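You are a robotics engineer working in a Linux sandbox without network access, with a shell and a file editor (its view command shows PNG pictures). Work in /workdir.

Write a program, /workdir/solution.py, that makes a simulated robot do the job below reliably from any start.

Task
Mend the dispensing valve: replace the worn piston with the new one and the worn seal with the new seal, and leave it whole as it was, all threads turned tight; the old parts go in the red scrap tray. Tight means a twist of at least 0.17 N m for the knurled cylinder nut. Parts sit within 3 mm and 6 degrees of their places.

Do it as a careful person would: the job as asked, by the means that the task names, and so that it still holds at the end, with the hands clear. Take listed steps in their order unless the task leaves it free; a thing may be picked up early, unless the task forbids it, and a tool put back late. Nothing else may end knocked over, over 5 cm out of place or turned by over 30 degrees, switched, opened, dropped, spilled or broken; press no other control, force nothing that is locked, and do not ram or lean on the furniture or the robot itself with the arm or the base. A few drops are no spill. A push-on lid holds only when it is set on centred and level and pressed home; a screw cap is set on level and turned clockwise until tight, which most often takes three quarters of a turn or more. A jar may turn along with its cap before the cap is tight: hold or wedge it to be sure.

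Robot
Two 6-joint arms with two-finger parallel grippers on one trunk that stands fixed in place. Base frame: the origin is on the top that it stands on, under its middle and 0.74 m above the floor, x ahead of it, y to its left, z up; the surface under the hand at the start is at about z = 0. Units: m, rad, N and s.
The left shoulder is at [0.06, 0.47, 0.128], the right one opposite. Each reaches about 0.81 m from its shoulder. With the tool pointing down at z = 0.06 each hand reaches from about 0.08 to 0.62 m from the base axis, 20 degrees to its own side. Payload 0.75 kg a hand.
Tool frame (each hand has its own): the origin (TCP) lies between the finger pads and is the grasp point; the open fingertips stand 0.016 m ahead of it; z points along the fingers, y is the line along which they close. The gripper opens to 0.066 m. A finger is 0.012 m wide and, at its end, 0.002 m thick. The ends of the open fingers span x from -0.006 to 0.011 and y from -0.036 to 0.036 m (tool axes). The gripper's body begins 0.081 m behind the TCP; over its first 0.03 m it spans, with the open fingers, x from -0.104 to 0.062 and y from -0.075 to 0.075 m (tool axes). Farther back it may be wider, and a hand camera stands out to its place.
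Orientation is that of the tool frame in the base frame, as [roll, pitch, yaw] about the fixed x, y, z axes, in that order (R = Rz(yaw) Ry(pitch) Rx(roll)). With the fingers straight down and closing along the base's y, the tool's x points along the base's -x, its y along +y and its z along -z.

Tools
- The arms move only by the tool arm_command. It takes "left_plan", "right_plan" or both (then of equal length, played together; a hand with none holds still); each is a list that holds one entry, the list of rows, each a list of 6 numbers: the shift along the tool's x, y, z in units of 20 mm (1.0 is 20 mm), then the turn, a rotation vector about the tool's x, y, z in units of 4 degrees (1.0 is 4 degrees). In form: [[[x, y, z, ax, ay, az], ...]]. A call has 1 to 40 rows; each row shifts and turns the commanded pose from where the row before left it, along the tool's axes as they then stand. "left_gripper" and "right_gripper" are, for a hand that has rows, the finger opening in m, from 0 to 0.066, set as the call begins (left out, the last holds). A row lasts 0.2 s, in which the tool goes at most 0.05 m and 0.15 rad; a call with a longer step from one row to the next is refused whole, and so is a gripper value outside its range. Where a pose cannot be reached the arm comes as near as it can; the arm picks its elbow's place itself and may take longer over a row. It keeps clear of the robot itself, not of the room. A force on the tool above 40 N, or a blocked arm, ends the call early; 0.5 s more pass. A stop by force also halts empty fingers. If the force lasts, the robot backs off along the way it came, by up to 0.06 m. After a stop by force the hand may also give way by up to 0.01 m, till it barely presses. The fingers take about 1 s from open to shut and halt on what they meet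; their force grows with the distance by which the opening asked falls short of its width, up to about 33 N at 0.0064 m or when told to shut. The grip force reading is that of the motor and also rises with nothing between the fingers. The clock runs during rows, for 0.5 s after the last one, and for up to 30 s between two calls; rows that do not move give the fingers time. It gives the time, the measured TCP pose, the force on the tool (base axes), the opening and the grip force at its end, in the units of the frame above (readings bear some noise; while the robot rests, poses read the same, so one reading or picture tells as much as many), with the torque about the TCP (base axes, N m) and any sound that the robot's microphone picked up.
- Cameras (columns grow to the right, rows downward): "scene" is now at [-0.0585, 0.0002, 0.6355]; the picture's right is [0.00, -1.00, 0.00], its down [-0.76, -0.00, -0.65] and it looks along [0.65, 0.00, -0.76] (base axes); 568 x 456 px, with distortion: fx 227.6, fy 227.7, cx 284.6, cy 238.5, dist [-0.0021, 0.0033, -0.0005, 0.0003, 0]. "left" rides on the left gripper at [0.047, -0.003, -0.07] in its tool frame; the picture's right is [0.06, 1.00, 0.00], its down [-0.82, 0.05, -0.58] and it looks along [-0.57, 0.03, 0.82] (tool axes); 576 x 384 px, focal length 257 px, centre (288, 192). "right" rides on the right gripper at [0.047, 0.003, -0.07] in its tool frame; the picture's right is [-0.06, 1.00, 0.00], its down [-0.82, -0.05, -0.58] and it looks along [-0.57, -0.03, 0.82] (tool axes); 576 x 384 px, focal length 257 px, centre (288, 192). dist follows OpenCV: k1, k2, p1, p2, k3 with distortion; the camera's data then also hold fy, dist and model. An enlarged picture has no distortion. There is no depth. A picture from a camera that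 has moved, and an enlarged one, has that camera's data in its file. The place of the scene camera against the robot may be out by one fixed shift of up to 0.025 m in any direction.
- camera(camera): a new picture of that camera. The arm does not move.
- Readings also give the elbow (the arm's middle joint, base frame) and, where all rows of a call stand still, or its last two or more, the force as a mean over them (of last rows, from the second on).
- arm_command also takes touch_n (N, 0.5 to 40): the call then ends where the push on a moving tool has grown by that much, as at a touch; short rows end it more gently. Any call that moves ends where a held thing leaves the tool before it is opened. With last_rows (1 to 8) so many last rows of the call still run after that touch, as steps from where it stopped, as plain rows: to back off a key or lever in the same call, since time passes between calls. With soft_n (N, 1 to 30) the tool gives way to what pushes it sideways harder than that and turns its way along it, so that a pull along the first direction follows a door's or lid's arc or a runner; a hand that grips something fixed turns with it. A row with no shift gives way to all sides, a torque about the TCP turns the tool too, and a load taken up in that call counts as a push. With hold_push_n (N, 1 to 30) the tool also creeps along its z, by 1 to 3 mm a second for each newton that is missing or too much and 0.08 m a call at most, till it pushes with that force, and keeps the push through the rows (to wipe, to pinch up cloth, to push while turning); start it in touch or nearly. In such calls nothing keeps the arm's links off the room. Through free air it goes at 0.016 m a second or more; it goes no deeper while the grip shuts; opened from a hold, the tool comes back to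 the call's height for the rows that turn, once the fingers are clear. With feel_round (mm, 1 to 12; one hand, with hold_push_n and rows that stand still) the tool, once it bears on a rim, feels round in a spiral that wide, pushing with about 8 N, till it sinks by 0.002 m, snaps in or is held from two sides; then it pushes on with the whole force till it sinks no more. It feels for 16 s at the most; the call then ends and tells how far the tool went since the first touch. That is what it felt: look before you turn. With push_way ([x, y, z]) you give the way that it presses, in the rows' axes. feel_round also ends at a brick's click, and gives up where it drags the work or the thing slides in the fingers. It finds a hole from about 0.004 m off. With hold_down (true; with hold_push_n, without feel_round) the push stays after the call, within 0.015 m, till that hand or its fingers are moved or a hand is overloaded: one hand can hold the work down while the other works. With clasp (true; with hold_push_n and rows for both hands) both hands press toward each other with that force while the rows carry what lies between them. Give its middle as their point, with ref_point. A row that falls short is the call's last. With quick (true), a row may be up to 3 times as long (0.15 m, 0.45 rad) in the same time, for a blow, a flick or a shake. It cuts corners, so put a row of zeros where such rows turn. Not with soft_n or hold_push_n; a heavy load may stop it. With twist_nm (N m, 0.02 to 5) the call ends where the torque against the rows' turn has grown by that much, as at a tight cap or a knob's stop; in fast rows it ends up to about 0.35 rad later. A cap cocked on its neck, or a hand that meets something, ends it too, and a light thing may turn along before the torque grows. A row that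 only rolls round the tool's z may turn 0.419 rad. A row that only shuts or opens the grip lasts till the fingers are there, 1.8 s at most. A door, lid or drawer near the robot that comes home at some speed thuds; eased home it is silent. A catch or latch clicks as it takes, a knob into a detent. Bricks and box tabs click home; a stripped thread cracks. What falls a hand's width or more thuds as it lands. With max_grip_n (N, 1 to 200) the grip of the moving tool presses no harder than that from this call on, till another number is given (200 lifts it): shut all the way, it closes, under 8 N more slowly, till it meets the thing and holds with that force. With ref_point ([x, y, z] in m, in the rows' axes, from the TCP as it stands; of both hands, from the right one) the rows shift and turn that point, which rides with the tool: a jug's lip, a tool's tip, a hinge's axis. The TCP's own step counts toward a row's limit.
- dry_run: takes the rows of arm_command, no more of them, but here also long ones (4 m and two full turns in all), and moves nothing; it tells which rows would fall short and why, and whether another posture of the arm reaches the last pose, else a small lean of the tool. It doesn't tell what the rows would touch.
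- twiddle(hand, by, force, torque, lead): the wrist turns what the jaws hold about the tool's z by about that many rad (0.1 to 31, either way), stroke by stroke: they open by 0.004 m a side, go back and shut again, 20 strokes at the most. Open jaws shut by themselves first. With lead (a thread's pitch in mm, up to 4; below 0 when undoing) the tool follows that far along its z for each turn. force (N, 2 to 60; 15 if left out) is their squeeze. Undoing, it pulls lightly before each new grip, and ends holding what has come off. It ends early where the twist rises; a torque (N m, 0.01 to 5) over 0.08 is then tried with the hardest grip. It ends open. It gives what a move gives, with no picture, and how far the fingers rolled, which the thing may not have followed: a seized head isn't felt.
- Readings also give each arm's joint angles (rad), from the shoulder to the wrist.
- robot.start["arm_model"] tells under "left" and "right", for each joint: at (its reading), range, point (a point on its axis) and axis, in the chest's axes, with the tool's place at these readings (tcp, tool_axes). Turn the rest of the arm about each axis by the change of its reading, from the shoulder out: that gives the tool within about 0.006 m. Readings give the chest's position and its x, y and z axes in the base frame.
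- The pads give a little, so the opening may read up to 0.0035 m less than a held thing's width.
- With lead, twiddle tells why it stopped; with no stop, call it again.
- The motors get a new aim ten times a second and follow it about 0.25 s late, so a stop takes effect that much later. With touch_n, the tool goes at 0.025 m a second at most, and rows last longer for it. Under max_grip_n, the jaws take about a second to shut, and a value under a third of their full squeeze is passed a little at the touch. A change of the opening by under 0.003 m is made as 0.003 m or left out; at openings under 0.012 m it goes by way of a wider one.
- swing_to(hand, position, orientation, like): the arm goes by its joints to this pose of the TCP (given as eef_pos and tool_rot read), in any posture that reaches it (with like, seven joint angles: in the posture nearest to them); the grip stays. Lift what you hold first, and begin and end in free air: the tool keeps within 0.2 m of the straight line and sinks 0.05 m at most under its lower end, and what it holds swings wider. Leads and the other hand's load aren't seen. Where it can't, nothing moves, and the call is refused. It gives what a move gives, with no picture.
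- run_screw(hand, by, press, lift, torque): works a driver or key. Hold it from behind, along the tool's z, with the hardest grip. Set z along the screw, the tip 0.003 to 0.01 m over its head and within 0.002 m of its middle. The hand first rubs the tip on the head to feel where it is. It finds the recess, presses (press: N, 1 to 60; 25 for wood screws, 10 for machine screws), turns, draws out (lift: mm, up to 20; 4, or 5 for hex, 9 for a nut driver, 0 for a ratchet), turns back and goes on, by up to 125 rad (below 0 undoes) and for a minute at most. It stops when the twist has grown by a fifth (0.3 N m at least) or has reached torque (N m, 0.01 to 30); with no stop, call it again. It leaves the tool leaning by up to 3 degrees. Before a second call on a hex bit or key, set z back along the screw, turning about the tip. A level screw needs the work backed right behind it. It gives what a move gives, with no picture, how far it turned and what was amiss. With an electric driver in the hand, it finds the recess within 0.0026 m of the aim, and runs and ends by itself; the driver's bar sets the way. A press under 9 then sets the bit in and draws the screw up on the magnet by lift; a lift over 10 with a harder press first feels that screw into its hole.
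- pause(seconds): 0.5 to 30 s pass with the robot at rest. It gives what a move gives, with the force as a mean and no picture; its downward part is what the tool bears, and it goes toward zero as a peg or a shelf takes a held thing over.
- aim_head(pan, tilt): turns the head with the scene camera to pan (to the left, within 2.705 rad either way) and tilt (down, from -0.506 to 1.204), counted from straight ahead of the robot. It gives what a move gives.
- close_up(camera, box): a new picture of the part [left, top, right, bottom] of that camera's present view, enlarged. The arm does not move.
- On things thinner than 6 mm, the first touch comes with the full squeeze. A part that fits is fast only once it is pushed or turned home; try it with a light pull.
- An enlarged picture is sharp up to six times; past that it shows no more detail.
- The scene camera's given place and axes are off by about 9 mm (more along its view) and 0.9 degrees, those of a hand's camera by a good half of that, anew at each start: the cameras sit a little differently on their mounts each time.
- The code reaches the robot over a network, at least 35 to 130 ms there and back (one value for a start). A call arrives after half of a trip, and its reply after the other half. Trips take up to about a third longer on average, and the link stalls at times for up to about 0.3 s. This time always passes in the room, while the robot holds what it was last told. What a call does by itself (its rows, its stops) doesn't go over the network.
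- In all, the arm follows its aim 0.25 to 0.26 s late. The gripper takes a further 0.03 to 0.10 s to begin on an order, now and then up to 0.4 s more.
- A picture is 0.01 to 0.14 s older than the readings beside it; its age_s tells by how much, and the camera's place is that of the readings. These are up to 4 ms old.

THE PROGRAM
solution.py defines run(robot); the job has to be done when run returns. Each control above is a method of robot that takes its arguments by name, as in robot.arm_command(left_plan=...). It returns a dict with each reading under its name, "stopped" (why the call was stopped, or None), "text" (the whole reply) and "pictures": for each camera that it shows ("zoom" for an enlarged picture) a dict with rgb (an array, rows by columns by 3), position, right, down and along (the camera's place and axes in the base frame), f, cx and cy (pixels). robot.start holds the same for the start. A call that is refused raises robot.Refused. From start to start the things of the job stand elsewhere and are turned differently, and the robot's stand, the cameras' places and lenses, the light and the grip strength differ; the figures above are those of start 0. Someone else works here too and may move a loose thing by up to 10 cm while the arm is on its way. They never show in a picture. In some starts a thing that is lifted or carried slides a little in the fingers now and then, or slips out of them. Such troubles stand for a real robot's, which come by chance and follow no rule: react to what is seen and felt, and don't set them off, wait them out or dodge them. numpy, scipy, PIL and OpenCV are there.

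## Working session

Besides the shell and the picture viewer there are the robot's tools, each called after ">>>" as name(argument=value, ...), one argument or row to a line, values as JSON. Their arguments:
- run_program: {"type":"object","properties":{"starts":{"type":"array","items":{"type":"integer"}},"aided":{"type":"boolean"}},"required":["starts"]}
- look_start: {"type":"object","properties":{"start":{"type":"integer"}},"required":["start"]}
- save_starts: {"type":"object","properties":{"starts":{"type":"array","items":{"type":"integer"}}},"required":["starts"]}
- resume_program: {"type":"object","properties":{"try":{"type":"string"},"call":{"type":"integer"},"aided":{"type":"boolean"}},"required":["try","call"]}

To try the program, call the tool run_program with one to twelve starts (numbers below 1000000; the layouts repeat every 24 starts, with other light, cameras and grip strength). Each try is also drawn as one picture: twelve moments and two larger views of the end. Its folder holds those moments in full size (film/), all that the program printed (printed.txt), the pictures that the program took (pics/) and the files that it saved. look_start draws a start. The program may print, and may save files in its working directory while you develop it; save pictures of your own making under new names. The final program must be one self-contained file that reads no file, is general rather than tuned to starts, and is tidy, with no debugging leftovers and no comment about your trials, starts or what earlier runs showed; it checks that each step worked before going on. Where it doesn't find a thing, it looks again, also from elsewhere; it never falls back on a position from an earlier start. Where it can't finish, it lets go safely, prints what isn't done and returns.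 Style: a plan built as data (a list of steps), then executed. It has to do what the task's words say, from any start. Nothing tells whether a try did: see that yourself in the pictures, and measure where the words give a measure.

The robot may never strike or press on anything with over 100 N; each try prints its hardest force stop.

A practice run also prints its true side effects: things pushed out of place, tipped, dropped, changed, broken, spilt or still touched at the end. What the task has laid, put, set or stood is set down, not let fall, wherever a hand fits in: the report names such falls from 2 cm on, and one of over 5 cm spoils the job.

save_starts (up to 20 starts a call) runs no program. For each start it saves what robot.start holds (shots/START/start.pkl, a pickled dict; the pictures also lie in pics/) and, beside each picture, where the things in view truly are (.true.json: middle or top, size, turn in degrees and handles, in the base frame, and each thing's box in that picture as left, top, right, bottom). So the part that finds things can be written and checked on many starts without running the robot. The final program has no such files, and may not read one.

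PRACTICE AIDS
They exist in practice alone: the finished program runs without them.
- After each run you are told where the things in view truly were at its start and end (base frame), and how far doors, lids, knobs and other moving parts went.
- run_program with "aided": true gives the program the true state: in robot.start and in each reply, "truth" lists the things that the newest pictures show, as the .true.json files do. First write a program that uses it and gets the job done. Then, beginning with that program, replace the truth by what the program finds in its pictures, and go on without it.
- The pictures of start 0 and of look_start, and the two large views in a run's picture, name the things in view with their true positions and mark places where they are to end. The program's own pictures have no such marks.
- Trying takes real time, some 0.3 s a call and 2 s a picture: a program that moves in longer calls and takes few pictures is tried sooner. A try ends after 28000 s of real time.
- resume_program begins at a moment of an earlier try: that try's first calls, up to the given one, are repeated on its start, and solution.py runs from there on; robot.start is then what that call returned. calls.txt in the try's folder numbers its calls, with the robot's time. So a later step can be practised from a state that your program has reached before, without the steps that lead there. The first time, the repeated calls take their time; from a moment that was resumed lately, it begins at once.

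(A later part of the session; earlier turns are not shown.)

View /workdir/runs/003_start1/pics/000_scene.png

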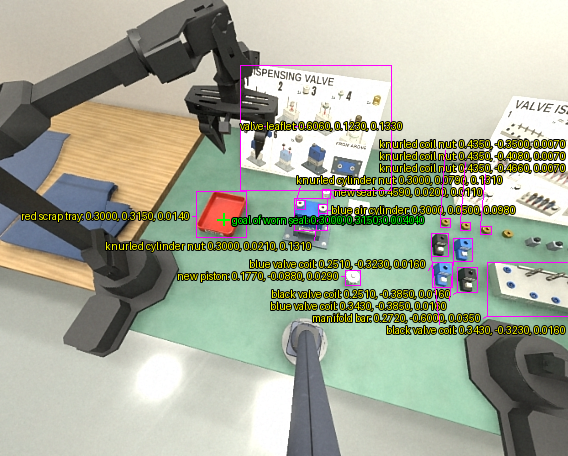

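```bash
cd /workdir; python3 -c "
import json,pickle
for s in range(24):
    t=json.load(open(f'shots/{s}/pics/000_scene.true.json'))['things']
    d=pickle.load(open(f'shots/{s}/start.pkl','rb'))
    print('---',s, d['left_eef_pos'], d['right_eef_pos'], d['head pan, tilt'] if 'head pan, tilt' in d else '')
    for x in t:
        if 'coil' in x['name'] or 'manifold' in x['name'] or x['name']=='scrap': continue
        print('   ',x['name'],x.get('centre'),x.get('size'),x.get('yaw'),x.get('tilt'),x.get('foot_top_z'))
"
python3 -c "
import pickle,numpy as np,cv2
ims=[pickle.load(open(f'/workdir/shots/{s}/start.pkl','rb'))['pictures']['scene']['rgb'] for s in range(24)]
for k in range(4):
    m=np.vstack([np.hstack(ims[k*6+i*3:k*6+i*3+3]) for i in range(2)])
    cv2.imwrite(f'/workdir/pics/m{k}.png',m[:,:,::-1])
"
```

```text
--- 0 [0.3196, 0.2713, 0.289] [0.3005, -0.4699, 0.3262] [0.002, 0.869]
    new seal [0.4, 0.055, 0.011] [0.021, 0.021, 0.022] -91.0 0 [0.0, 0.022]
    new piston [0.194, -0.207, 0.024] [0.033, 0.033, 0.058] -102.0 135 [-0.011, 0.06]
    blue air cylinder [0.3, 0.05, 0.098] [0.076, 0.048, 0.052] -90.0 0 [0.072, 0.124]
    knurled cylinder nut [0.3, 0.079, 0.131] [0.021, 0.021, 0.014] -90.0 0 [0.124, 0.138]
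    knurled cylinder nut [0.3, 0.021, 0.131] [0.021, 0.021, 0.014] -90.0 0 [0.124, 0.138]
    red scrap tray [0.3, 0.315, 0.014] [0.11, 0.14, 0.028] -90.0 0 [0.0, 0.028]
    valve leaflet [0.616, 0.097, 0.133] [0.42, 0.193, 0.265] -90.0 0 [0.0, 0.265]
--- 1 [0.2861, 0.2097, 0.289] [0.3007, -0.4697, 0.3264] [0.26, 1.031]
    new seal [0.459, 0.02, 0.011] [0.021, 0.021, 0.022] -155.0 0 [0.0, 0.022]
    new piston [0.177, -0.088, 0.029] [0.033, 0.033, 0.058] 90.0 0 [0.0, 0.058]
    blue air cylinder [0.3, 0.05, 0.098] [0.076, 0.048, 0.052] -90.0 0 [0.072, 0.124]
    knurled cylinder nut [0.3, 0.079, 0.131] [0.021, 0.021, 0.014] -90.0 0 [0.124, 0.138]
    knurled cylinder nut [0.3, 0.021, 0.131] [0.021, 0.021, 0.014] -90.0 0 [0.124, 0.138]
    red scrap tray [0.3, 0.315, 0.014] [0.11, 0.14, 0.028] -90.0 0 [0.0, 0.028]
    valve leaflet [0.606, 0.123, 0.133] [0.42, 0.193, 0.265] -91.0 0 [0.0, 0.265]
--- 2 [0.2829, 0.3094, 0.314] [0.3001, -0.4704, 0.3265] [0.545, 0.981]
    new seal [0.162, -0.014, 0.011] [0.021, 0.021, 0.022] 50.0 0 [0.0, 0.022]
    new piston [0.038, 0.143, 0.025] [0.033, 0.033, 0.058] -120.0 136 [-0.013, 0.062]
    blue air cylinder [0.25, 0.15, 0.098] [0.076, 0.048, 0.052] -90.0 0 [0.072, 0.124]
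    knurled cylinder nut [0.25, 0.179, 0.131] [0.021, 0.021, 0.014] -90.0 0 [0.124, 0.138]
    knurled cylinder nut [0.25, 0.121, 0.131] [0.021, 0.021, 0.014] -90.0 0 [0.124, 0.138]
    red scrap tray [0.25, 0.415, 0.014] [0.11, 0.14, 0.028] -90.0 0 [0.0, 0.028]
    valve island leaflet [0.559, -0.5, 0.133] [0.42, 0.193, 0.265] -90.0 0 [0.0, 0.265]
    valve leaflet [0.563, 0.234, 0.133] [0.42, 0.193, 0.265] -89.0 0 [0.0, 0.265]
--- 3 [0.3083, 0.1746, 0.2885] [0.284, -0.0592, 0.2872] [0.119, 0.983]
    new seal [0.329, -0.226, 0.011] [0.021, 0.021, 0.022] -100.0 0 [0.0, 0.022]
    new piston [0.372, 0.138, 0.029] [0.033, 0.033, 0.058] -130.0 0 [0.0, 0.058]
    blue air cylinder [0.3, 0.05, 0.098] [0.076, 0.048, 0.052] -90.0 0 [0.072, 0.124]
    knurled cylinder nut [0.3, 0.079, 0.131] [0.021, 0.021, 0.014] -90.0 0 [0.124, 0.138]
    knurled cylinder nut [0.3, 0.021, 0.131] [0.021, 0.021, 0.014] -90.0 0 [0.124, 0.138]
    piston holder [0.4, -0.085, 0.019] [0.06, 0.06, 0.038] -90.0 0 [0.0, 0.038]
    red scrap tray [0.3, 0.315, 0.014] [0.11, 0.14, 0.028] -90.0 0 [0.0, 0.028]
    valve leaflet [0.576, -0.014, 0.133] [0.42, 0.193, 0.265] -93.0 0 [0.0, 0.265]
--- 4 [0.2832, 0.2136, 0.2888] [0.3003, -0.4699, 0.3264] [0.489, 1.007]
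    new seal [0.26, -0.095, 0.011] [0.021, 0.021, 0.022] -114.0 0 [0.0, 0.022]
    new piston [0.229, -0.01, 0.029] [0.033, 0.033, 0.058] 167.0 0 [0.0, 0.058]
    blue air cylinder [0.3, 0.05, 0.098] [0.076, 0.048, 0.052] -90.0 0 [0.072, 0.124]
    knurled cylinder nut [0.3, 0.079, 0.131] [0.021, 0.021, 0.014] -90.0 0 [0.124, 0.138]
    knurled cylinder nut [0.3, 0.021, 0.131] [0.021, 0.021, 0.014] -90.0 0 [0.124, 0.138]
    red scrap tray [0.3, 0.315, 0.014] [0.11, 0.14, 0.028] -90.0 0 [0.0, 0.028]
    valve leaflet [0.599, 0.104, 0.133] [0.42, 0.193, 0.265] -93.0 0 [0.0, 0.265]
--- 5 [0.2744, 0.2244, 0.3294] [0.3009, -0.4699, 0.3262] [0.126, 1.103]
    new seal [0.195, 0.091, 0.011] [0.021, 0.021, 0.022] 108.0 0 [0.0, 0.022]
    new piston [0.481, -0.107, 0.029] [0.033, 0.033, 0.058] -14.0 0 [0.0, 0.058]
    blue air cylinder [0.3, 0.05, 0.098] [0.076, 0.048, 0.052] -90.0 0 [0.072, 0.124]
    knurled cylinder nut [0.3, 0.079, 0.131] [0.021, 0.021, 0.014] -90.0 0 [0.124, 0.138]
    knurled cylinder nut [0.3, 0.021, 0.131] [0.021, 0.021, 0.014] -90.0 0 [0.124, 0.138]
    red scrap tray [0.3, 0.315, 0.014] [0.11, 0.14, 0.028] -90.0 0 [0.0, 0.028]
    valve leaflet [0.55, 0.152, 0.133] [0.42, 0.193, 0.265] -90.0 0 [0.0, 0.265]
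--- 6 [0.3, 0.2923, 0.3235] [0.2872, -0.0434, 0.2874] [0.246, 1.089]
    new seal [0.412, 0.054, 0.011] [0.021, 0.021, 0.022] 123.0 0 [0.0, 0.022]
    new piston [0.179, -0.05, 0.017] [0.033, 0.033, 0.058] 34.0 90 [-0.006, 0.04]
    blue air cylinder [0.3, 0.05, 0.098] [0.076, 0.048, 0.052] -90.0 0 [0.072, 0.124]
    knurled cylinder nut [0.3, 0.079, 0.131] [0.021, 0.021, 0.014] -90.0 0 [0.124, 0.138]
    knurled cylinder nut [0.3, 0.021, 0.131] [0.021, 0.021, 0.014] -90.0 0 [0.124, 0.138]
    piston holder [0.4, -0.085, 0.019] [0.06, 0.06, 0.038] -90.0 0 [0.0, 0.038]
    red scrap tray [0.3, 0.315, 0.014] [0.11, 0.14, 0.028] -90.0 0 [0.0, 0.028]
    valve leaflet [0.566, 0.016, 0.133] [0.42, 0.193, 0.265] -97.0 0 [0.0, 0.265]
--- 7 [0.3035, 0.1828, 0.2887] [0.2851, -0.0552, 0.2874] [0.283, 0.976]
    new seal [0.25, -0.181, 0.011] [0.021, 0.021, 0.022] -167.0 0 [0.0, 0.022]
    new piston [0.189, 0.026, 0.029] [0.033, 0.033, 0.058] -89.0 0 [0.0, 0.058]
    blue air cylinder [0.3, 0.05, 0.098] [0.076, 0.048, 0.052] -90.0 0 [0.072, 0.124]
    knurled cylinder nut [0.3, 0.079, 0.131] [0.021, 0.021, 0.014] -90.0 0 [0.124, 0.138]
    knurled cylinder nut [0.3, 0.021, 0.131] [0.021, 0.021, 0.014] -90.0 0 [0.124, 0.138]
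    piston holder [0.4, -0.085, 0.019] [0.06, 0.06, 0.038] -90.0 0 [0.0, 0.038]
    red scrap tray [0.3, 0.315, 0.014] [0.11, 0.14, 0.028] -90.0 0 [0.0, 0.028]
    valve leaflet [0.606, 0.126, 0.133] [0.42, 0.193, 0.265] -93.0 0 [0.0, 0.265]
--- 8 [0.3892, 0.4303, 0.289] [0.3005, -0.4695, 0.3265] [0.637, 1.018]
    new seal [0.268, -0.01, 0.011] [0.021, 0.021, 0.022] -147.0 0 [0.0, 0.022]
    new piston [0.205, -0.001, 0.029] [0.033, 0.033, 0.058] -176.0 0 [0.0, 0.058]
    blue air cylinder [0.25, 0.1, 0.098] [0.076, 0.048, 0.052] -90.0 0 [0.072, 0.124]
    knurled cylinder nut [0.25, 0.129, 0.131] [0.021, 0.021, 0.014] -90.0 0 [0.124, 0.138]
    knurled cylinder nut [0.25, 0.071, 0.131] [0.021, 0.021, 0.014] -90.0 0 [0.124, 0.138]
    red scrap tray [0.25, 0.365, 0.014] [0.11, 0.14, 0.028] -90.0 0 [0.0, 0.028]
    valve island leaflet [0.559, -0.55, 0.133] [0.42, 0.193, 0.265] -90.0 0 [0.0, 0.265]
    valve leaflet [0.53, 0.159, 0.133] [0.42, 0.193, 0.265] -80.0 0 [0.0, 0.265]
--- 9 [0.2809, 0.3926, 0.2903] [0.3007, -0.47, 0.3259] [0.168, 0.972]
    new seal [0.222, 0.202, 0.011] [0.021, 0.021, 0.022] 42.0 0 [0.0, 0.022]
    new piston [0.275, 0.013, 0.024] [0.033, 0.033, 0.058] 100.0 135 [-0.013, 0.062]
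    blue air cylinder [0.25, 0.1, 0.098] [0.076, 0.048, 0.052] -90.0 0 [0.072, 0.124]
    knurled cylinder nut [0.25, 0.129, 0.131] [0.021, 0.021, 0.014] -90.0 0 [0.124, 0.138]
    knurled cylinder nut [0.25, 0.071, 0.131] [0.021, 0.021, 0.014] -90.0 0 [0.124, 0.138]
    red scrap tray [0.25, 0.365, 0.014] [0.11, 0.14, 0.028] -90.0 0 [0.0, 0.028]
    valve island leaflet [0.559, -0.55, 0.133] [0.42, 0.193, 0.265] -90.0 0 [0.0, 0.265]
--- 10 [0.2922, 0.2012, 0.2892] [0.3003, -0.47, 0.3265] [0.33, 1.096]
    new seal [0.408, 0.033, 0.011] [0.021, 0.021, 0.022] 159.0 0 [0.0, 0.022]
    new piston [0.302, -0.093, 0.029] [0.033, 0.033, 0.058] 128.0 0 [0.0, 0.058]
    blue air cylinder [0.3, 0.05, 0.098] [0.076, 0.048, 0.052] -90.0 0 [0.072, 0.124]
    knurled cylinder nut [0.3, 0.079, 0.131] [0.021, 0.021, 0.014] -90.0 0 [0.124, 0.138]
    knurled cylinder nut [0.3, 0.021, 0.131] [0.021, 0.021, 0.014] -90.0 0 [0.124, 0.138]
    red scrap tray [0.3, 0.315, 0.014] [0.11, 0.14, 0.028] -90.0 0 [0.0, 0.028]
    valve leaflet [0.594, 0.06, 0.133] [0.42, 0.193, 0.265] -94.0 0 [0.0, 0.265]
--- 11 [0.2998, 0.2922, 0.329] [0.2857, -0.0526, 0.2872] [0.216, 1.201]
    new seal [0.384, -0.017, 0.011] [0.021, 0.021, 0.022] 65.0 0 [0.0, 0.022]
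    new piston [0.118, -0.053, 0.025] [0.033, 0.033, 0.058] -109.0 136 [-0.013, 0.062]
    blue air cylinder [0.25, 0.05, 0.098] [0.076, 0.048, 0.052] -90.0 0 [0.072, 0.124]
    knurled cylinder nut [0.25, 0.079, 0.131] [0.021, 0.021, 0.014] -90.0 0 [0.124, 0.138]
    knurled cylinder nut [0.25, 0.021, 0.131] [0.021, 0.021, 0.014] -90.0 0 [0.124, 0.138]
    piston holder [0.35, -0.085, 0.019] [0.06, 0.06, 0.038] -90.0 0 [0.0, 0.038]
    red scrap tray [0.25, 0.315, 0.014] [0.11, 0.14, 0.028] -90.0 0 [0.0, 0.028]
    valve leaflet [0.536, 0.169, 0.133] [0.42, 0.193, 0.265] -92.0 0 [0.0, 0.265]
--- 12 [0.3158, 0.3607, 0.338] [0.3007, -0.47, 0.3262] [0.052, 0.862]
    new seal [0.319, 0.178, 0.011] [0.021, 0.021, 0.022] 51.0 0 [0.0, 0.022]
    new piston [0.234, -0.035, 0.029] [0.033, 0.033, 0.058] -57.0 0 [0.0, 0.058]
    blue air cylinder [0.3, 0.05, 0.098] [0.076, 0.048, 0.052] -90.0 0 [0.072, 0.124]
    knurled cylinder nut [0.3, 0.079, 0.131] [0.021, 0.021, 0.014] -90.0 0 [0.124, 0.138]
    knurled cylinder nut [0.3, 0.021, 0.131] [0.021, 0.021, 0.014] -90.0 0 [0.124, 0.138]
    red scrap tray [0.3, 0.315, 0.014] [0.11, 0.14, 0.028] -90.0 0 [0.0, 0.028]
    valve island leaflet [0.609, -0.6, 0.133] [0.42, 0.193, 0.265] -90.0 0 [0.0, 0.265]
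--- 13 [0.3994, 0.4281, 0.2892] [0.3005, -0.4701, 0.3262] [0.545, 1.147]
    new seal [0.218, -0.111, 0.011] [0.021, 0.021, 0.022] 100.0 0 [0.0, 0.022]
    new piston [0.174, -0.007, 0.025] [0.033, 0.033, 0.058] -124.0 136 [-0.008, 0.057]
    blue air cylinder [0.3, 0.15, 0.098] [0.076, 0.048, 0.052] -90.0 0 [0.072, 0.124]
    knurled cylinder nut [0.3, 0.179, 0.131] [0.021, 0.021, 0.014] -90.0 0 [0.124, 0.138]
    knurled cylinder nut [0.3, 0.121, 0.131] [0.021, 0.021, 0.014] -90.0 0 [0.124, 0.138]
    red scrap tray [0.3, 0.415, 0.014] [0.11, 0.14, 0.028] -90.0 0 [0.0, 0.028]
    valve leaflet [0.592, 0.304, 0.133] [0.42, 0.193, 0.265] -90.0 0 [0.0, 0.265]
    valve island leaflet [0.609, -0.5, 0.133] [0.42, 0.193, 0.265] -90.0 0 [0.0, 0.265]
--- 14 [0.2718, 0.2276, 0.3153] [0.3011, -0.4699, 0.3262] [0.271, 0.932]
    new seal [0.372, 0.053, 0.011] [0.021, 0.021, 0.022] -30.0 0 [0.0, 0.022]
    new piston [0.205, 0.116, 0.029] [0.033, 0.033, 0.058] -44.0 0 [0.0, 0.058]
    blue air cylinder [0.3, 0.05, 0.098] [0.076, 0.048, 0.052] -90.0 0 [0.072, 0.124]
    knurled cylinder nut [0.3, 0.079, 0.131] [0.021, 0.021, 0.014] -90.0 0 [0.124, 0.138]
    knurled cylinder nut [0.3, 0.021, 0.131] [0.021, 0.021, 0.014] -90.0 0 [0.124, 0.138]
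    red scrap tray [0.3, 0.315, 0.014] [0.11, 0.14, 0.028] -90.0 0 [0.0, 0.028]
    valve leaflet [0.564, 0.19, 0.133] [0.42, 0.193, 0.265] -81.0 0 [0.0, 0.265]
--- 15 [0.3068, 0.2851, 0.3496] [0.3006, -0.4703, 0.3265] [0.469, 1.147]
    new seal [0.175, 0.023, 0.011] [0.021, 0.021, 0.022] -150.0 0 [0.0, 0.022]
    new piston [0.339, 0.186, 0.029] [0.033, 0.033, 0.058] 77.0 0 [0.0, 0.058]
    blue air cylinder [0.3, 0.05, 0.098] [0.076, 0.048, 0.052] -90.0 0 [0.072, 0.124]
    knurled cylinder nut [0.3, 0.079, 0.131] [0.021, 0.021, 0.014] -90.0 0 [0.124, 0.138]
    knurled cylinder nut [0.3, 0.021, 0.131] [0.021, 0.021, 0.014] -90.0 0 [0.124, 0.138]
    red scrap tray [0.3, 0.315, 0.014] [0.11, 0.14, 0.028] -90.0 0 [0.0, 0.028]
    valve leaflet [0.539, 0.209, 0.133] [0.42, 0.193, 0.265] -107.0 0 [0.0, 0.265]
--- 16 [0.2965, 0.2958, 0.3544] [0.3003, -0.4702, 0.3261] [0.312, 0.867]
    new seal [0.172, 0.162, 0.011] [0.021, 0.021, 0.022] 121.0 0 [0.0, 0.022]
    new piston [0.379, 0.006, 0.029] [0.033, 0.033, 0.058] 32.0 0 [0.0, 0.058]
    blue air cylinder [0.3, 0.05, 0.098] [0.076, 0.048, 0.052] -90.0 0 [0.072, 0.124]
    knurled cylinder nut [0.3, 0.079, 0.131] [0.021, 0.021, 0.014] -90.0 0 [0.124, 0.138]
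    knurled cylinder nut [0.3, 0.021, 0.131] [0.021, 0.021, 0.014] -90.0 0 [0.124, 0.138]
    red scrap tray [0.3, 0.315, 0.014] [0.11, 0.14, 0.028] -90.0 0 [0.0, 0.028]
    valve leaflet [0.564, 0.183, 0.133] [0.42, 0.193, 0.265] -92.0 0 [0.0, 0.265]
--- 17 [0.3442, 0.4845, 0.3442] [0.3004, -0.4697, 0.3265] [0.337, 0.878]
    new seal [0.186, 0.082, 0.011] [0.021, 0.021, 0.022] -135.0 0 [0.0, 0.022]
    new piston [0.382, 0.155, 0.029] [0.033, 0.033, 0.058] -78.0 0 [0.0, 0.058]
    blue air cylinder [0.3, 0.1, 0.098] [0.076, 0.048, 0.052] -90.0 0 [0.072, 0.124]
    knurled cylinder nut [0.3, 0.129, 0.131] [0.021, 0.021, 0.014] -90.0 0 [0.124, 0.138]
    knurled cylinder nut [0.3, 0.071, 0.131] [0.021, 0.021, 0.014] -90.0 0 [0.124, 0.138]
    red scrap tray [0.3, 0.365, 0.014] [0.11, 0.14, 0.028] -90.0 0 [0.0, 0.028]
    valve island leaflet [0.609, -0.55, 0.133] [0.42, 0.193, 0.265] -90.0 0 [0.0, 0.265]
--- 18 [0.3198, 0.2706, 0.2892] [0.3008, -0.47, 0.3264] [0.15, 1.042]
    new seal [0.343, 0.169, 0.011] [0.021, 0.021, 0.022] -150.0 0 [0.0, 0.022]
    new piston [0.484, -0.095, 0.029] [0.033, 0.033, 0.058] 29.0 0 [0.0, 0.058]
    blue air cylinder [0.3, 0.05, 0.098] [0.076, 0.048, 0.052] -90.0 0 [0.072, 0.124]
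    knurled cylinder nut [0.3, 0.079, 0.131] [0.021, 0.021, 0.014] -90.0 0 [0.124, 0.138]
    knurled cylinder nut [0.3, 0.021, 0.131] [0.021, 0.021, 0.014] -90.0 0 [0.124, 0.138]
    red scrap tray [0.3, 0.315, 0.014] [0.11, 0.14, 0.028] -90.0 0 [0.0, 0.028]
    valve leaflet [0.524, 0.186, 0.133] [0.42, 0.193, 0.265] -85.0 0 [0.0, 0.265]
--- 19 [0.2905, 0.3012, 0.3438] [0.3005, -0.4703, 0.3262] [0.398, 0.955]
    new seal [0.278, -0.044, 0.011] [0.021, 0.021, 0.022] 94.0 0 [0.0, 0.022]
    new piston [0.295, -0.123, 0.029] [0.033, 0.033, 0.058] -11.0 0 [0.0, 0.058]
    blue air cylinder [0.25, 0.1, 0.098] [0.076, 0.048, 0.052] -90.0 0 [0.072, 0.124]
    knurled cylinder nut [0.25, 0.129, 0.131] [0.021, 0.021, 0.014] -90.0 0 [0.124, 0.138]
    knurled cylinder nut [0.25, 0.071, 0.131] [0.021, 0.021, 0.014] -90.0 0 [0.124, 0.138]
    red scrap tray [0.25, 0.365, 0.014] [0.11, 0.14, 0.028] -90.0 0 [0.0, 0.028]
    valve island leaflet [0.559, -0.55, 0.133] [0.42, 0.193, 0.265] -90.0 0 [0.0, 0.265]
--- 20 [0.3129, 0.2789, 0.2898] [0.3009, -0.47, 0.3264] [0.307, 1.072]
    new seal [0.14, 0.063, 0.011] [0.021, 0.021, 0.022] 96.0 0 [0.0, 0.022]
    new piston [0.264, 0.19, 0.025] [0.033, 0.033, 0.058] -148.0 136 [-0.013, 0.062]
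    blue air cylinder [0.3, 0.05, 0.098] [0.076, 0.048, 0.052] -90.0 0 [0.072, 0.124]
    knurled cylinder nut [0.3, 0.079, 0.131] [0.021, 0.021, 0.014] -90.0 0 [0.124, 0.138]
    knurled cylinder nut [0.3, 0.021, 0.131] [0.021, 0.021, 0.014] -90.0 0 [0.124, 0.138]
    red scrap tray [0.3, 0.315, 0.014] [0.11, 0.14, 0.028] -90.0 0 [0.0, 0.028]
    valve leaflet [0.609, 0.211, 0.133] [0.42, 0.193, 0.265] -88.0 0 [0.0, 0.265]
--- 21 [0.3194, 0.2713, 0.289] [0.3008, -0.4701, 0.3259] [0.271, 1.185]
    new seal [0.414, 0.118, 0.011] [0.021, 0.021, 0.022] 157.0 0 [0.0, 0.022]
    new piston [0.331, -0.149, 0.029] [0.033, 0.033, 0.058] 60.0 0 [0.0, 0.058]
    blue air cylinder [0.3, 0.05, 0.098] [0.076, 0.048, 0.052] -90.0 0 [0.072, 0.124]
    knurled cylinder nut [0.3, 0.079, 0.131] [0.021, 0.021, 0.014] -90.0 0 [0.124, 0.138]
    knurled cylinder nut [0.3, 0.021, 0.131] [0.021, 0.021, 0.014] -90.0 0 [0.124, 0.138]
    red scrap tray [0.3, 0.315, 0.014] [0.11, 0.14, 0.028] -90.0 0 [0.0, 0.028]
    valve leaflet [0.599, 0.181, 0.133] [0.42, 0.193, 0.265] -92.0 0 [0.0, 0.265]
--- 22 [0.3592, 0.4091, 0.2892] [0.3007, -0.47, 0.3262] [0.466, 1.079]
    new seal [0.327, -0.091, 0.011] [0.021, 0.021, 0.022] -140.0 0 [0.0, 0.022]
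    new piston [0.331, -0.043, 0.029] [0.033, 0.033, 0.058] -96.0 0 [0.0, 0.058]
    blue air cylinder [0.3, 0.1, 0.098] [0.076, 0.048, 0.052] -90.0 0 [0.072, 0.124]
    knurled cylinder nut [0.3, 0.129, 0.131] [0.021, 0.021, 0.014] -90.0 0 [0.124, 0.138]
    knurled cylinder nut [0.3, 0.071, 0.131] [0.021, 0.021, 0.014] -90.0 0 [0.124, 0.138]
    red scrap tray [0.3, 0.365, 0.014] [0.11, 0.14, 0.028] -90.0 0 [0.0, 0.028]
    valve island leaflet [0.609, -0.55, 0.133] [0.42, 0.193, 0.265] -90.0 0 [0.0, 0.265]
--- 23 [0.3385, 0.4754, 0.2896] [0.3005, -0.47, 0.3263] [0.604, 1.079]
    new seal [0.151, 0.076, 0.011] [0.021, 0.021, 0.022] -48.0 0 [0.0, 0.022]
    new piston [0.175, -0.076, 0.025] [0.033, 0.033, 0.058] -119.0 136 [-0.013, 0.062]
    blue air cylinder [0.25, 0.1, 0.098] [0.076, 0.048, 0.052] -90.0 0 [0.072, 0.124]
    knurled cylinder nut [0.25, 0.129, 0.131] [0.021, 0.021, 0.014] -90.0 0 [0.124, 0.138]
    knurled cylinder nut [0.25, 0.071, 0.131] [0.021, 0.021, 0.014] -90.0 0 [0.124, 0.138]
    red scrap tray [0.25, 0.365, 0.014] [0.11, 0.14, 0.028] -90.0 0 [0.0, 0.028]
    valve island leaflet [0.559, -0.55, 0.133] [0.42, 0.193, 0.265] -90.0 0 [0.0, 0.265]
```

View /workdir/pics/m0.png

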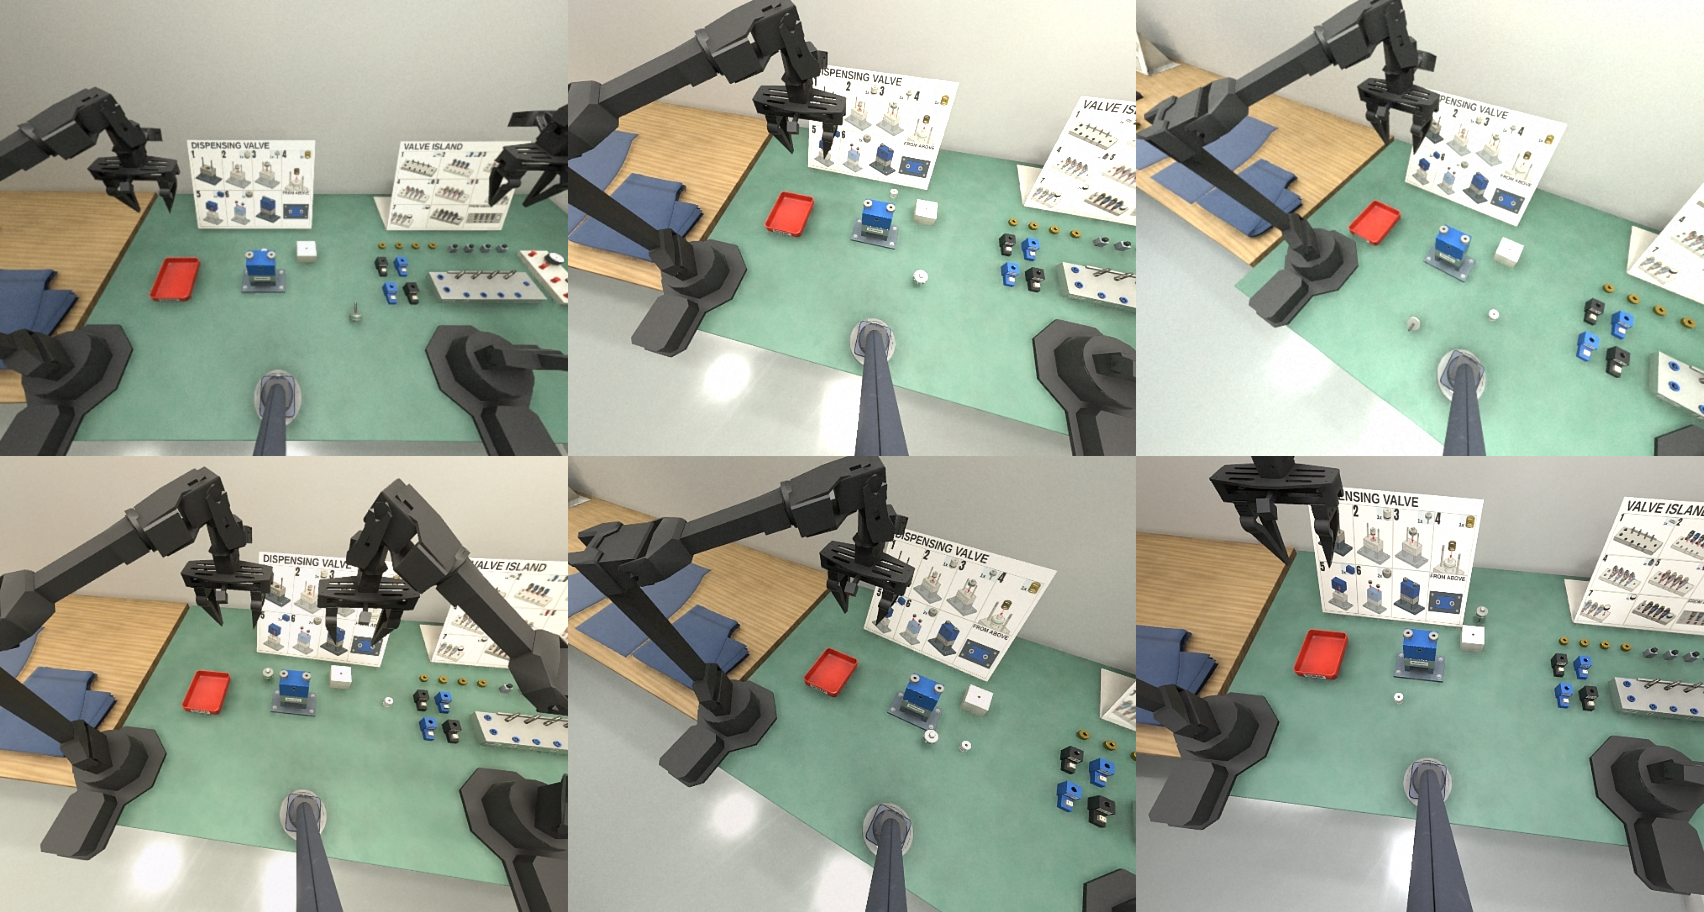

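```bash
cd /workdir; cat > solution.py <<'EOF'
import numpy as np, cv2
def proj(p, X):
    d=np.array(X)-p['position']
    z=d@p['along']
    return np.array([p['cx']+p['f']*(d@p['right'])/z, p['cy']+p['f']*(d@p['down'])/z])
def run(robot):
    print([m for m in dir(robot) if not m.startswith('_')])
    r=robot.camera(camera='scene')
    print(r['text']); print(r.keys())
    p=r['pictures']['scene']
    T={t['name']:t for t in robot.start['truth']}
    print(T.keys())
    for n,h in (('blue air cylinder',40),('new piston',25),('new seal',25)):
        u,v=proj(p,T[n]['centre'])
        r=robot.close_up(camera='scene',box=[int(u-h),int(v-h),int(u+h),int(v+h)])
        z=r['pictures']['zoom']; print({k:(v if k!='rgb' else v.shape) for k,v in z.items()})
    b=[187,138,318,230]
    r=robot.close_up(camera='scene',box=b)
    for bb in ([187,140,255,187],[250,140,318,187],[190,183,255,230],[250,183,318,230]):
        r=robot.close_up(camera='scene',box=bb)
    robot.pause(seconds=5)
EOF
```

```text
(no output)
```

>>> run_program(
  starts=[0],
  aided=true,
)

```text
start 0: the program ran to its end; ended at 6 s after 10 calls; force stops 0; side effects: none; picture: runs/004_start0/film.png
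truly, at the start (base frame, m): new seal middle [0.4, 0.055, 0.011], turned -91.0 degrees; new piston middle [0.194, -0.207, 0.024], turned -102.0 degrees; blue air cylinder middle [0.3, 0.05, 0.098], turned -90.0 degrees; knurled cylinder nut middle [0.3, 0.079, 0.131], turned -90.0 degrees; knurled cylinder nut middle [0.3, 0.021, 0.131], turned -90.0 degrees; scrap top [0.3, 0.315, 0.004], turned -90.0 degrees; red scrap tray middle [0.3, 0.315, 0.014], turned -90.0 degrees; black valve coil middle [0.251, -0.385, 0.016], turned -90.0 degrees; blue valve coil middle [0.343, -0.385, 0.016], turned -90.0 degrees; manifold bar middle [0.272, -0.6, 0.035], turned -90.0 degrees; knurled coil nut middle [0.435, -0.466, 0.007], turned -90.0 degrees; blue valve coil middle [0.251, -0.323, 0.016], turned -90.0 degrees; black valve coil middle [0.343, -0.323, 0.016], turned -90.0 degrees; knurled coil nut middle [0.435, -0.408, 0.007], turned -90.0 degrees; knurled coil nut middle [0.435, -0.35, 0.007], turned -90.0 degrees; valve leaflet middle [0.616, 0.097, 0.133], turned -90.0 degrees
truly, at the end (base frame, m): new seal middle [0.4, 0.055, 0.011], turned -91.0 degrees; new piston middle [0.194, -0.207, 0.024], turned -102.0 degrees; blue air cylinder middle [0.3, 0.05, 0.098], turned -90.0 degrees; knurled cylinder nut middle [0.3, 0.079, 0.131], turned -90.0 degrees; knurled cylinder nut middle [0.3, 0.021, 0.131], turned -90.0 degrees; scrap top [0.3, 0.315, 0.004], turned -90.0 degrees; red scrap tray middle [0.3, 0.315, 0.014], turned -90.0 degrees; black valve coil middle [0.251, -0.385, 0.016], turned -90.0 degrees; blue valve coil middle [0.343, -0.385, 0.016], turned -90.0 degrees; manifold bar middle [0.272, -0.6, 0.035], turned -90.0 degrees; knurled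 coil nut middle [0.435, -0.466, 0.007], turned -90.0 degrees; blue valve coil middle [0.251, -0.323, 0.016], turned -90.0 degrees; black valve coil middle [0.343, -0.323, 0.016], turned -90.0 degrees; knurled coil nut middle [0.435, -0.408, 0.007], turned -90.0 degrees; knurled coil nut middle [0.435, -0.35, 0.007], turned -90.0 degrees; valve leaflet middle [0.616, 0.097, 0.133], turned -90.0 degrees
['Refused', 'start']
taken
dict_keys(['stopped', 'text', 'taken', 'truth', 'pictures'])
dict_keys(['new seal', 'new piston', 'blue air cylinder', 'knurled cylinder nut', 'scrap', 'red scrap tray', 'black valve coil', 'blue valve coil', 'manifold bar', 'knurled coil nut', 'valve leaflet'])
{'position': array([-5.850e-02,  2.000e-04,  6.355e-01]), 'right': array([ 0.0019, -1.    ,  0.    ]), 'down': array([-0.7641, -0.0015, -0.6451]), 'along': array([ 0.6451,  0.0012, -0.7641]), 'f': 1288.5, 'cx': 383.5, 'cy': 82.1, 'age_s': 0.045, 'rgb': (453, 568, 3)}
{'position': array([-5.850e-02,  2.000e-04,  6.355e-01]), 'right': array([ 0.0019, -1.    ,  0.    ]), 'down': array([-0.7641, -0.0015, -0.6451]), 'along': array([ 0.6451,  0.0012, -0.7641]), 'f': 2063.9, 'cx': -390.8, 'cy': -431.1, 'age_s': 0.028, 'rgb': (453, 568, 3)}
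{'position': array([-5.850e-02,  2.000e-04,  6.355e-01]), 'right': array([ 0.0019, -1.    ,  0.    ]), 'down': array([-0.7641, -0.0015, -0.6451]), 'along': array([ 0.6451,  0.0012, -0.7641]), 'f': 2063.9, 'cx': 434.7, 'cy': 95.1, 'age_s': 0.025, 'rgb': (453, 568, 3)}
```

```bash
cd /workdir; ls -R runs/004_start0; cat runs/004_start0/calls.txt; cat > mont.py <<'EOF'
import sys,cv2,numpy as np
def mont(files,out,cols=3,scale=1.0):
    ims=[cv2.imread(f) for f in files]
    if scale!=1: ims=[cv2.resize(i,None,fx=scale,fy=scale,interpolation=cv2.INTER_CUBIC if scale>1 else cv2.INTER_AREA) for i in ims]
    h=max(i.shape[0] for i in ims); w=max(i.shape[1] for i in ims)
    rows=(len(ims)+cols-1)//cols
    M=np.zeros((h*rows,w*cols,3),np.uint8)
    for k,i in enumerate(ims):
        M[k//cols*h:k//cols*h+i.shape[0],k%cols*w:k%cols*w+i.shape[1]]=i
        cv2.putText(M,files[k].split('/')[-1][:-4],(k%cols*w+3,k//cols*h+14),0,0.45,(0,255,255),1)
    cv2.imwrite(out,M)
if __name__=='__main__':
    mont(sys.argv[4:],sys.argv[1],int(sys.argv[2]),float(sys.argv[3]))
EOF
python3 mont.py pics/a.png 2 1.4 $(ls runs/004_start0/pics/*zoom*.png | tail -4); python3 mont.py pics/b.png 3 1 $(ls runs/004_start0/pics/*zoom*.png | head -3)
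```

```text
runs/004_start0:
calls.txt
film
film.png
pics
printed.txt
solution.py

runs/004_start0/film:
00_0s.png
01_0s.png
02_0s.png
03_0s.png
04_0s.png
05_0s.png
06_6s.png
07_6s.png
08_6s.png
09_6s.png
10_6s.png
11_6s.png

runs/004_start0/pics:
000_left.json
000_left.png
000_right.json
000_right.png
000_scene.json
000_scene.png
001_scene.json
001_scene.png
002_zoom.json
002_zoom.png
003_zoom.json
003_zoom.png
004_zoom.json
004_zoom.png
005_zoom.json
005_zoom.png
006_zoom.json
006_zoom.png
007_zoom.json
007_zoom.png
008_zoom.json
008_zoom.png
009_zoom.json
009_zoom.png
1 0.0 s camera
2 0.1 s close_up
3 0.1 s close_up
4 0.2 s close_up
5 0.2 s close_up
6 0.3 s close_up
7 0.3 s close_up
8 0.4 s close_up
9 0.4 s close_up
10 6.0 s pause
```

View /workdir/pics/a.png

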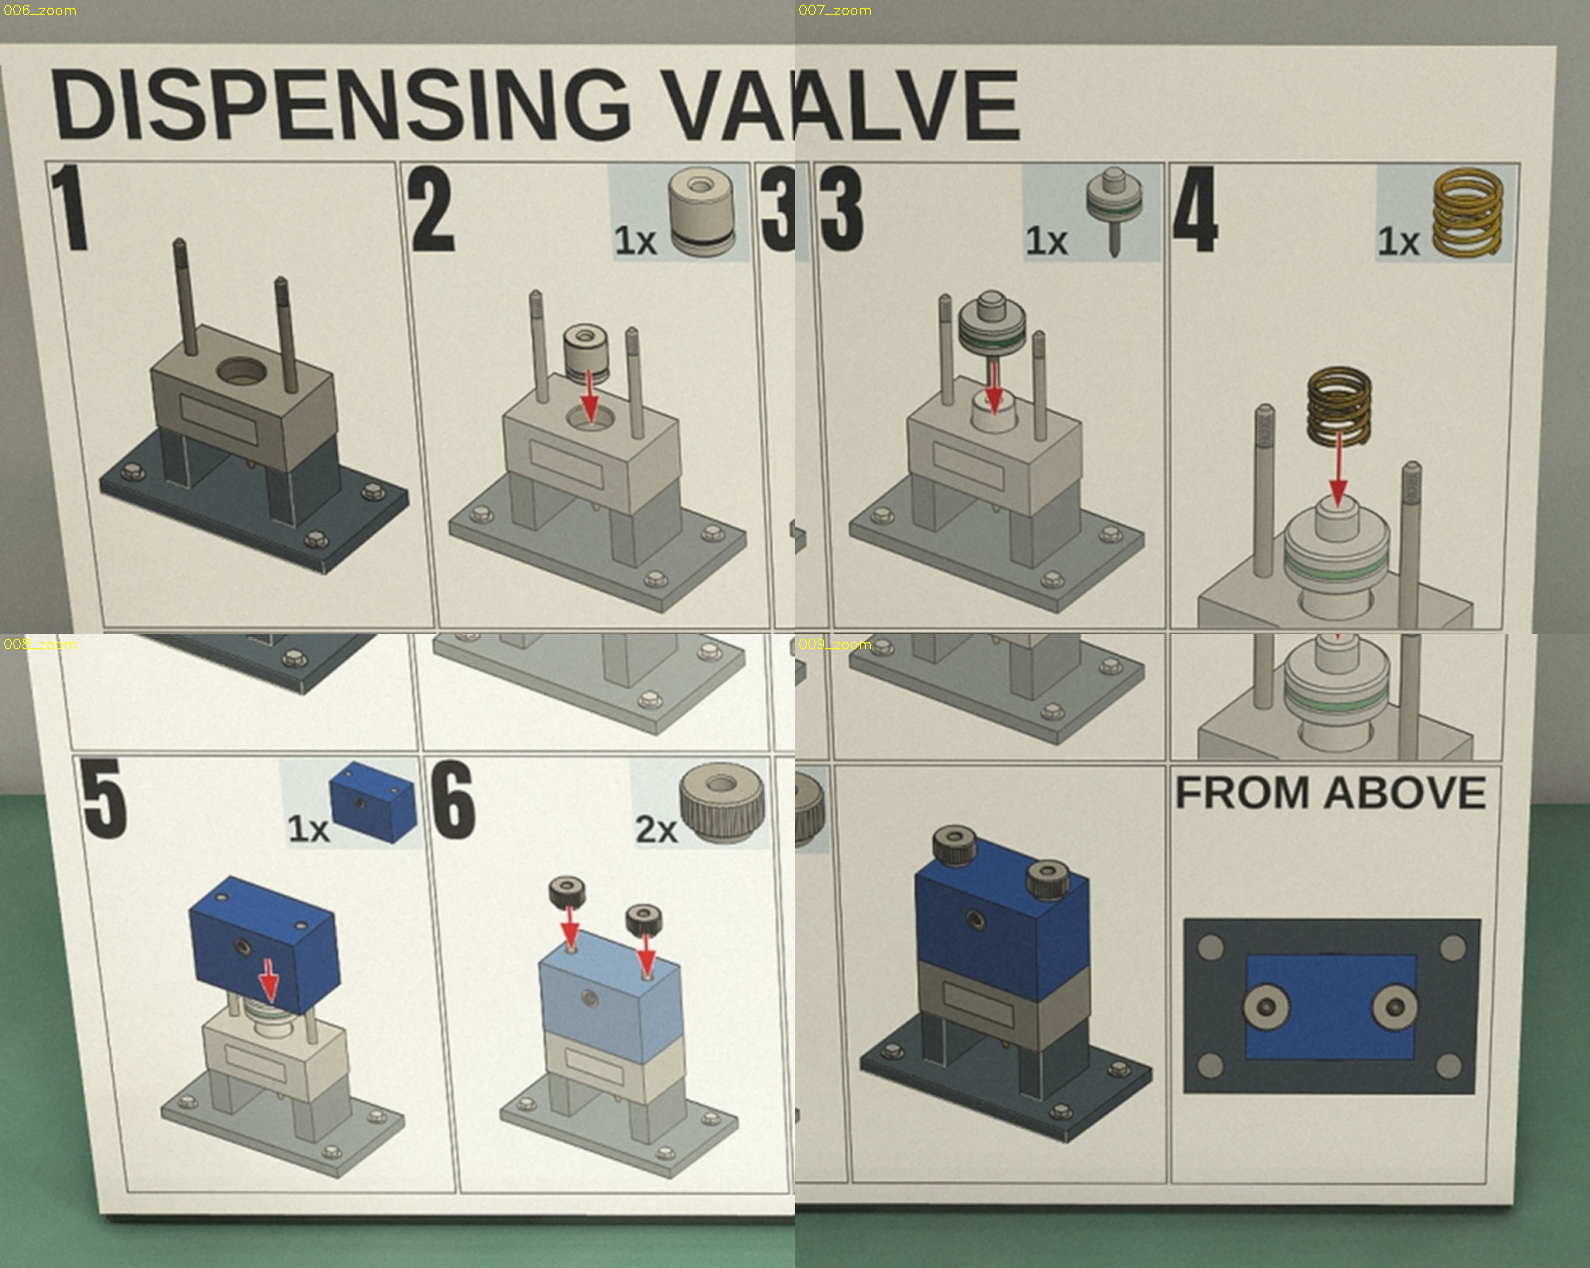

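View /workdir/pics/b.png

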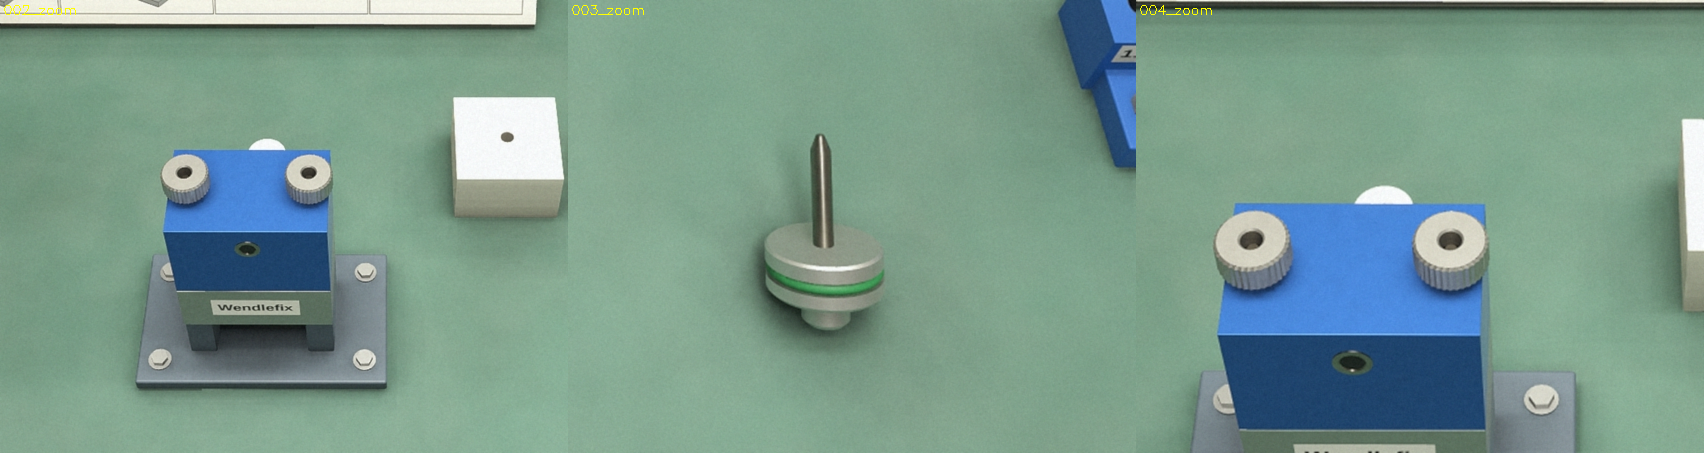

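```bash
cd /workdir; cat > solution.py <<'EOF'
import numpy as np, cv2
def proj(p, X):
    d=np.array(X)-p['position']
    z=d@p['along']
    return np.array([p['cx']+p['f']*(d@p['right'])/z, p['cy']+p['f']*(d@p['down'])/z])
def run(robot):
    r=robot.camera(camera='scene')
    p=r['pictures']['scene']
    T={t['name']:t for t in robot.start['truth']}
    for k in range(2):
        for n,h in (('new piston',20),('new seal',20)):
            u,v=proj(p,T[n]['centre'])
            r=robot.close_up(camera='scene',box=[int(u-h),int(v-h),int(u+h),int(v+h)])
        robot.pause(seconds=10)
    print([t for t in r['truth'] if 'piston' in t['name']])
EOF
```

```text
(no output)
```

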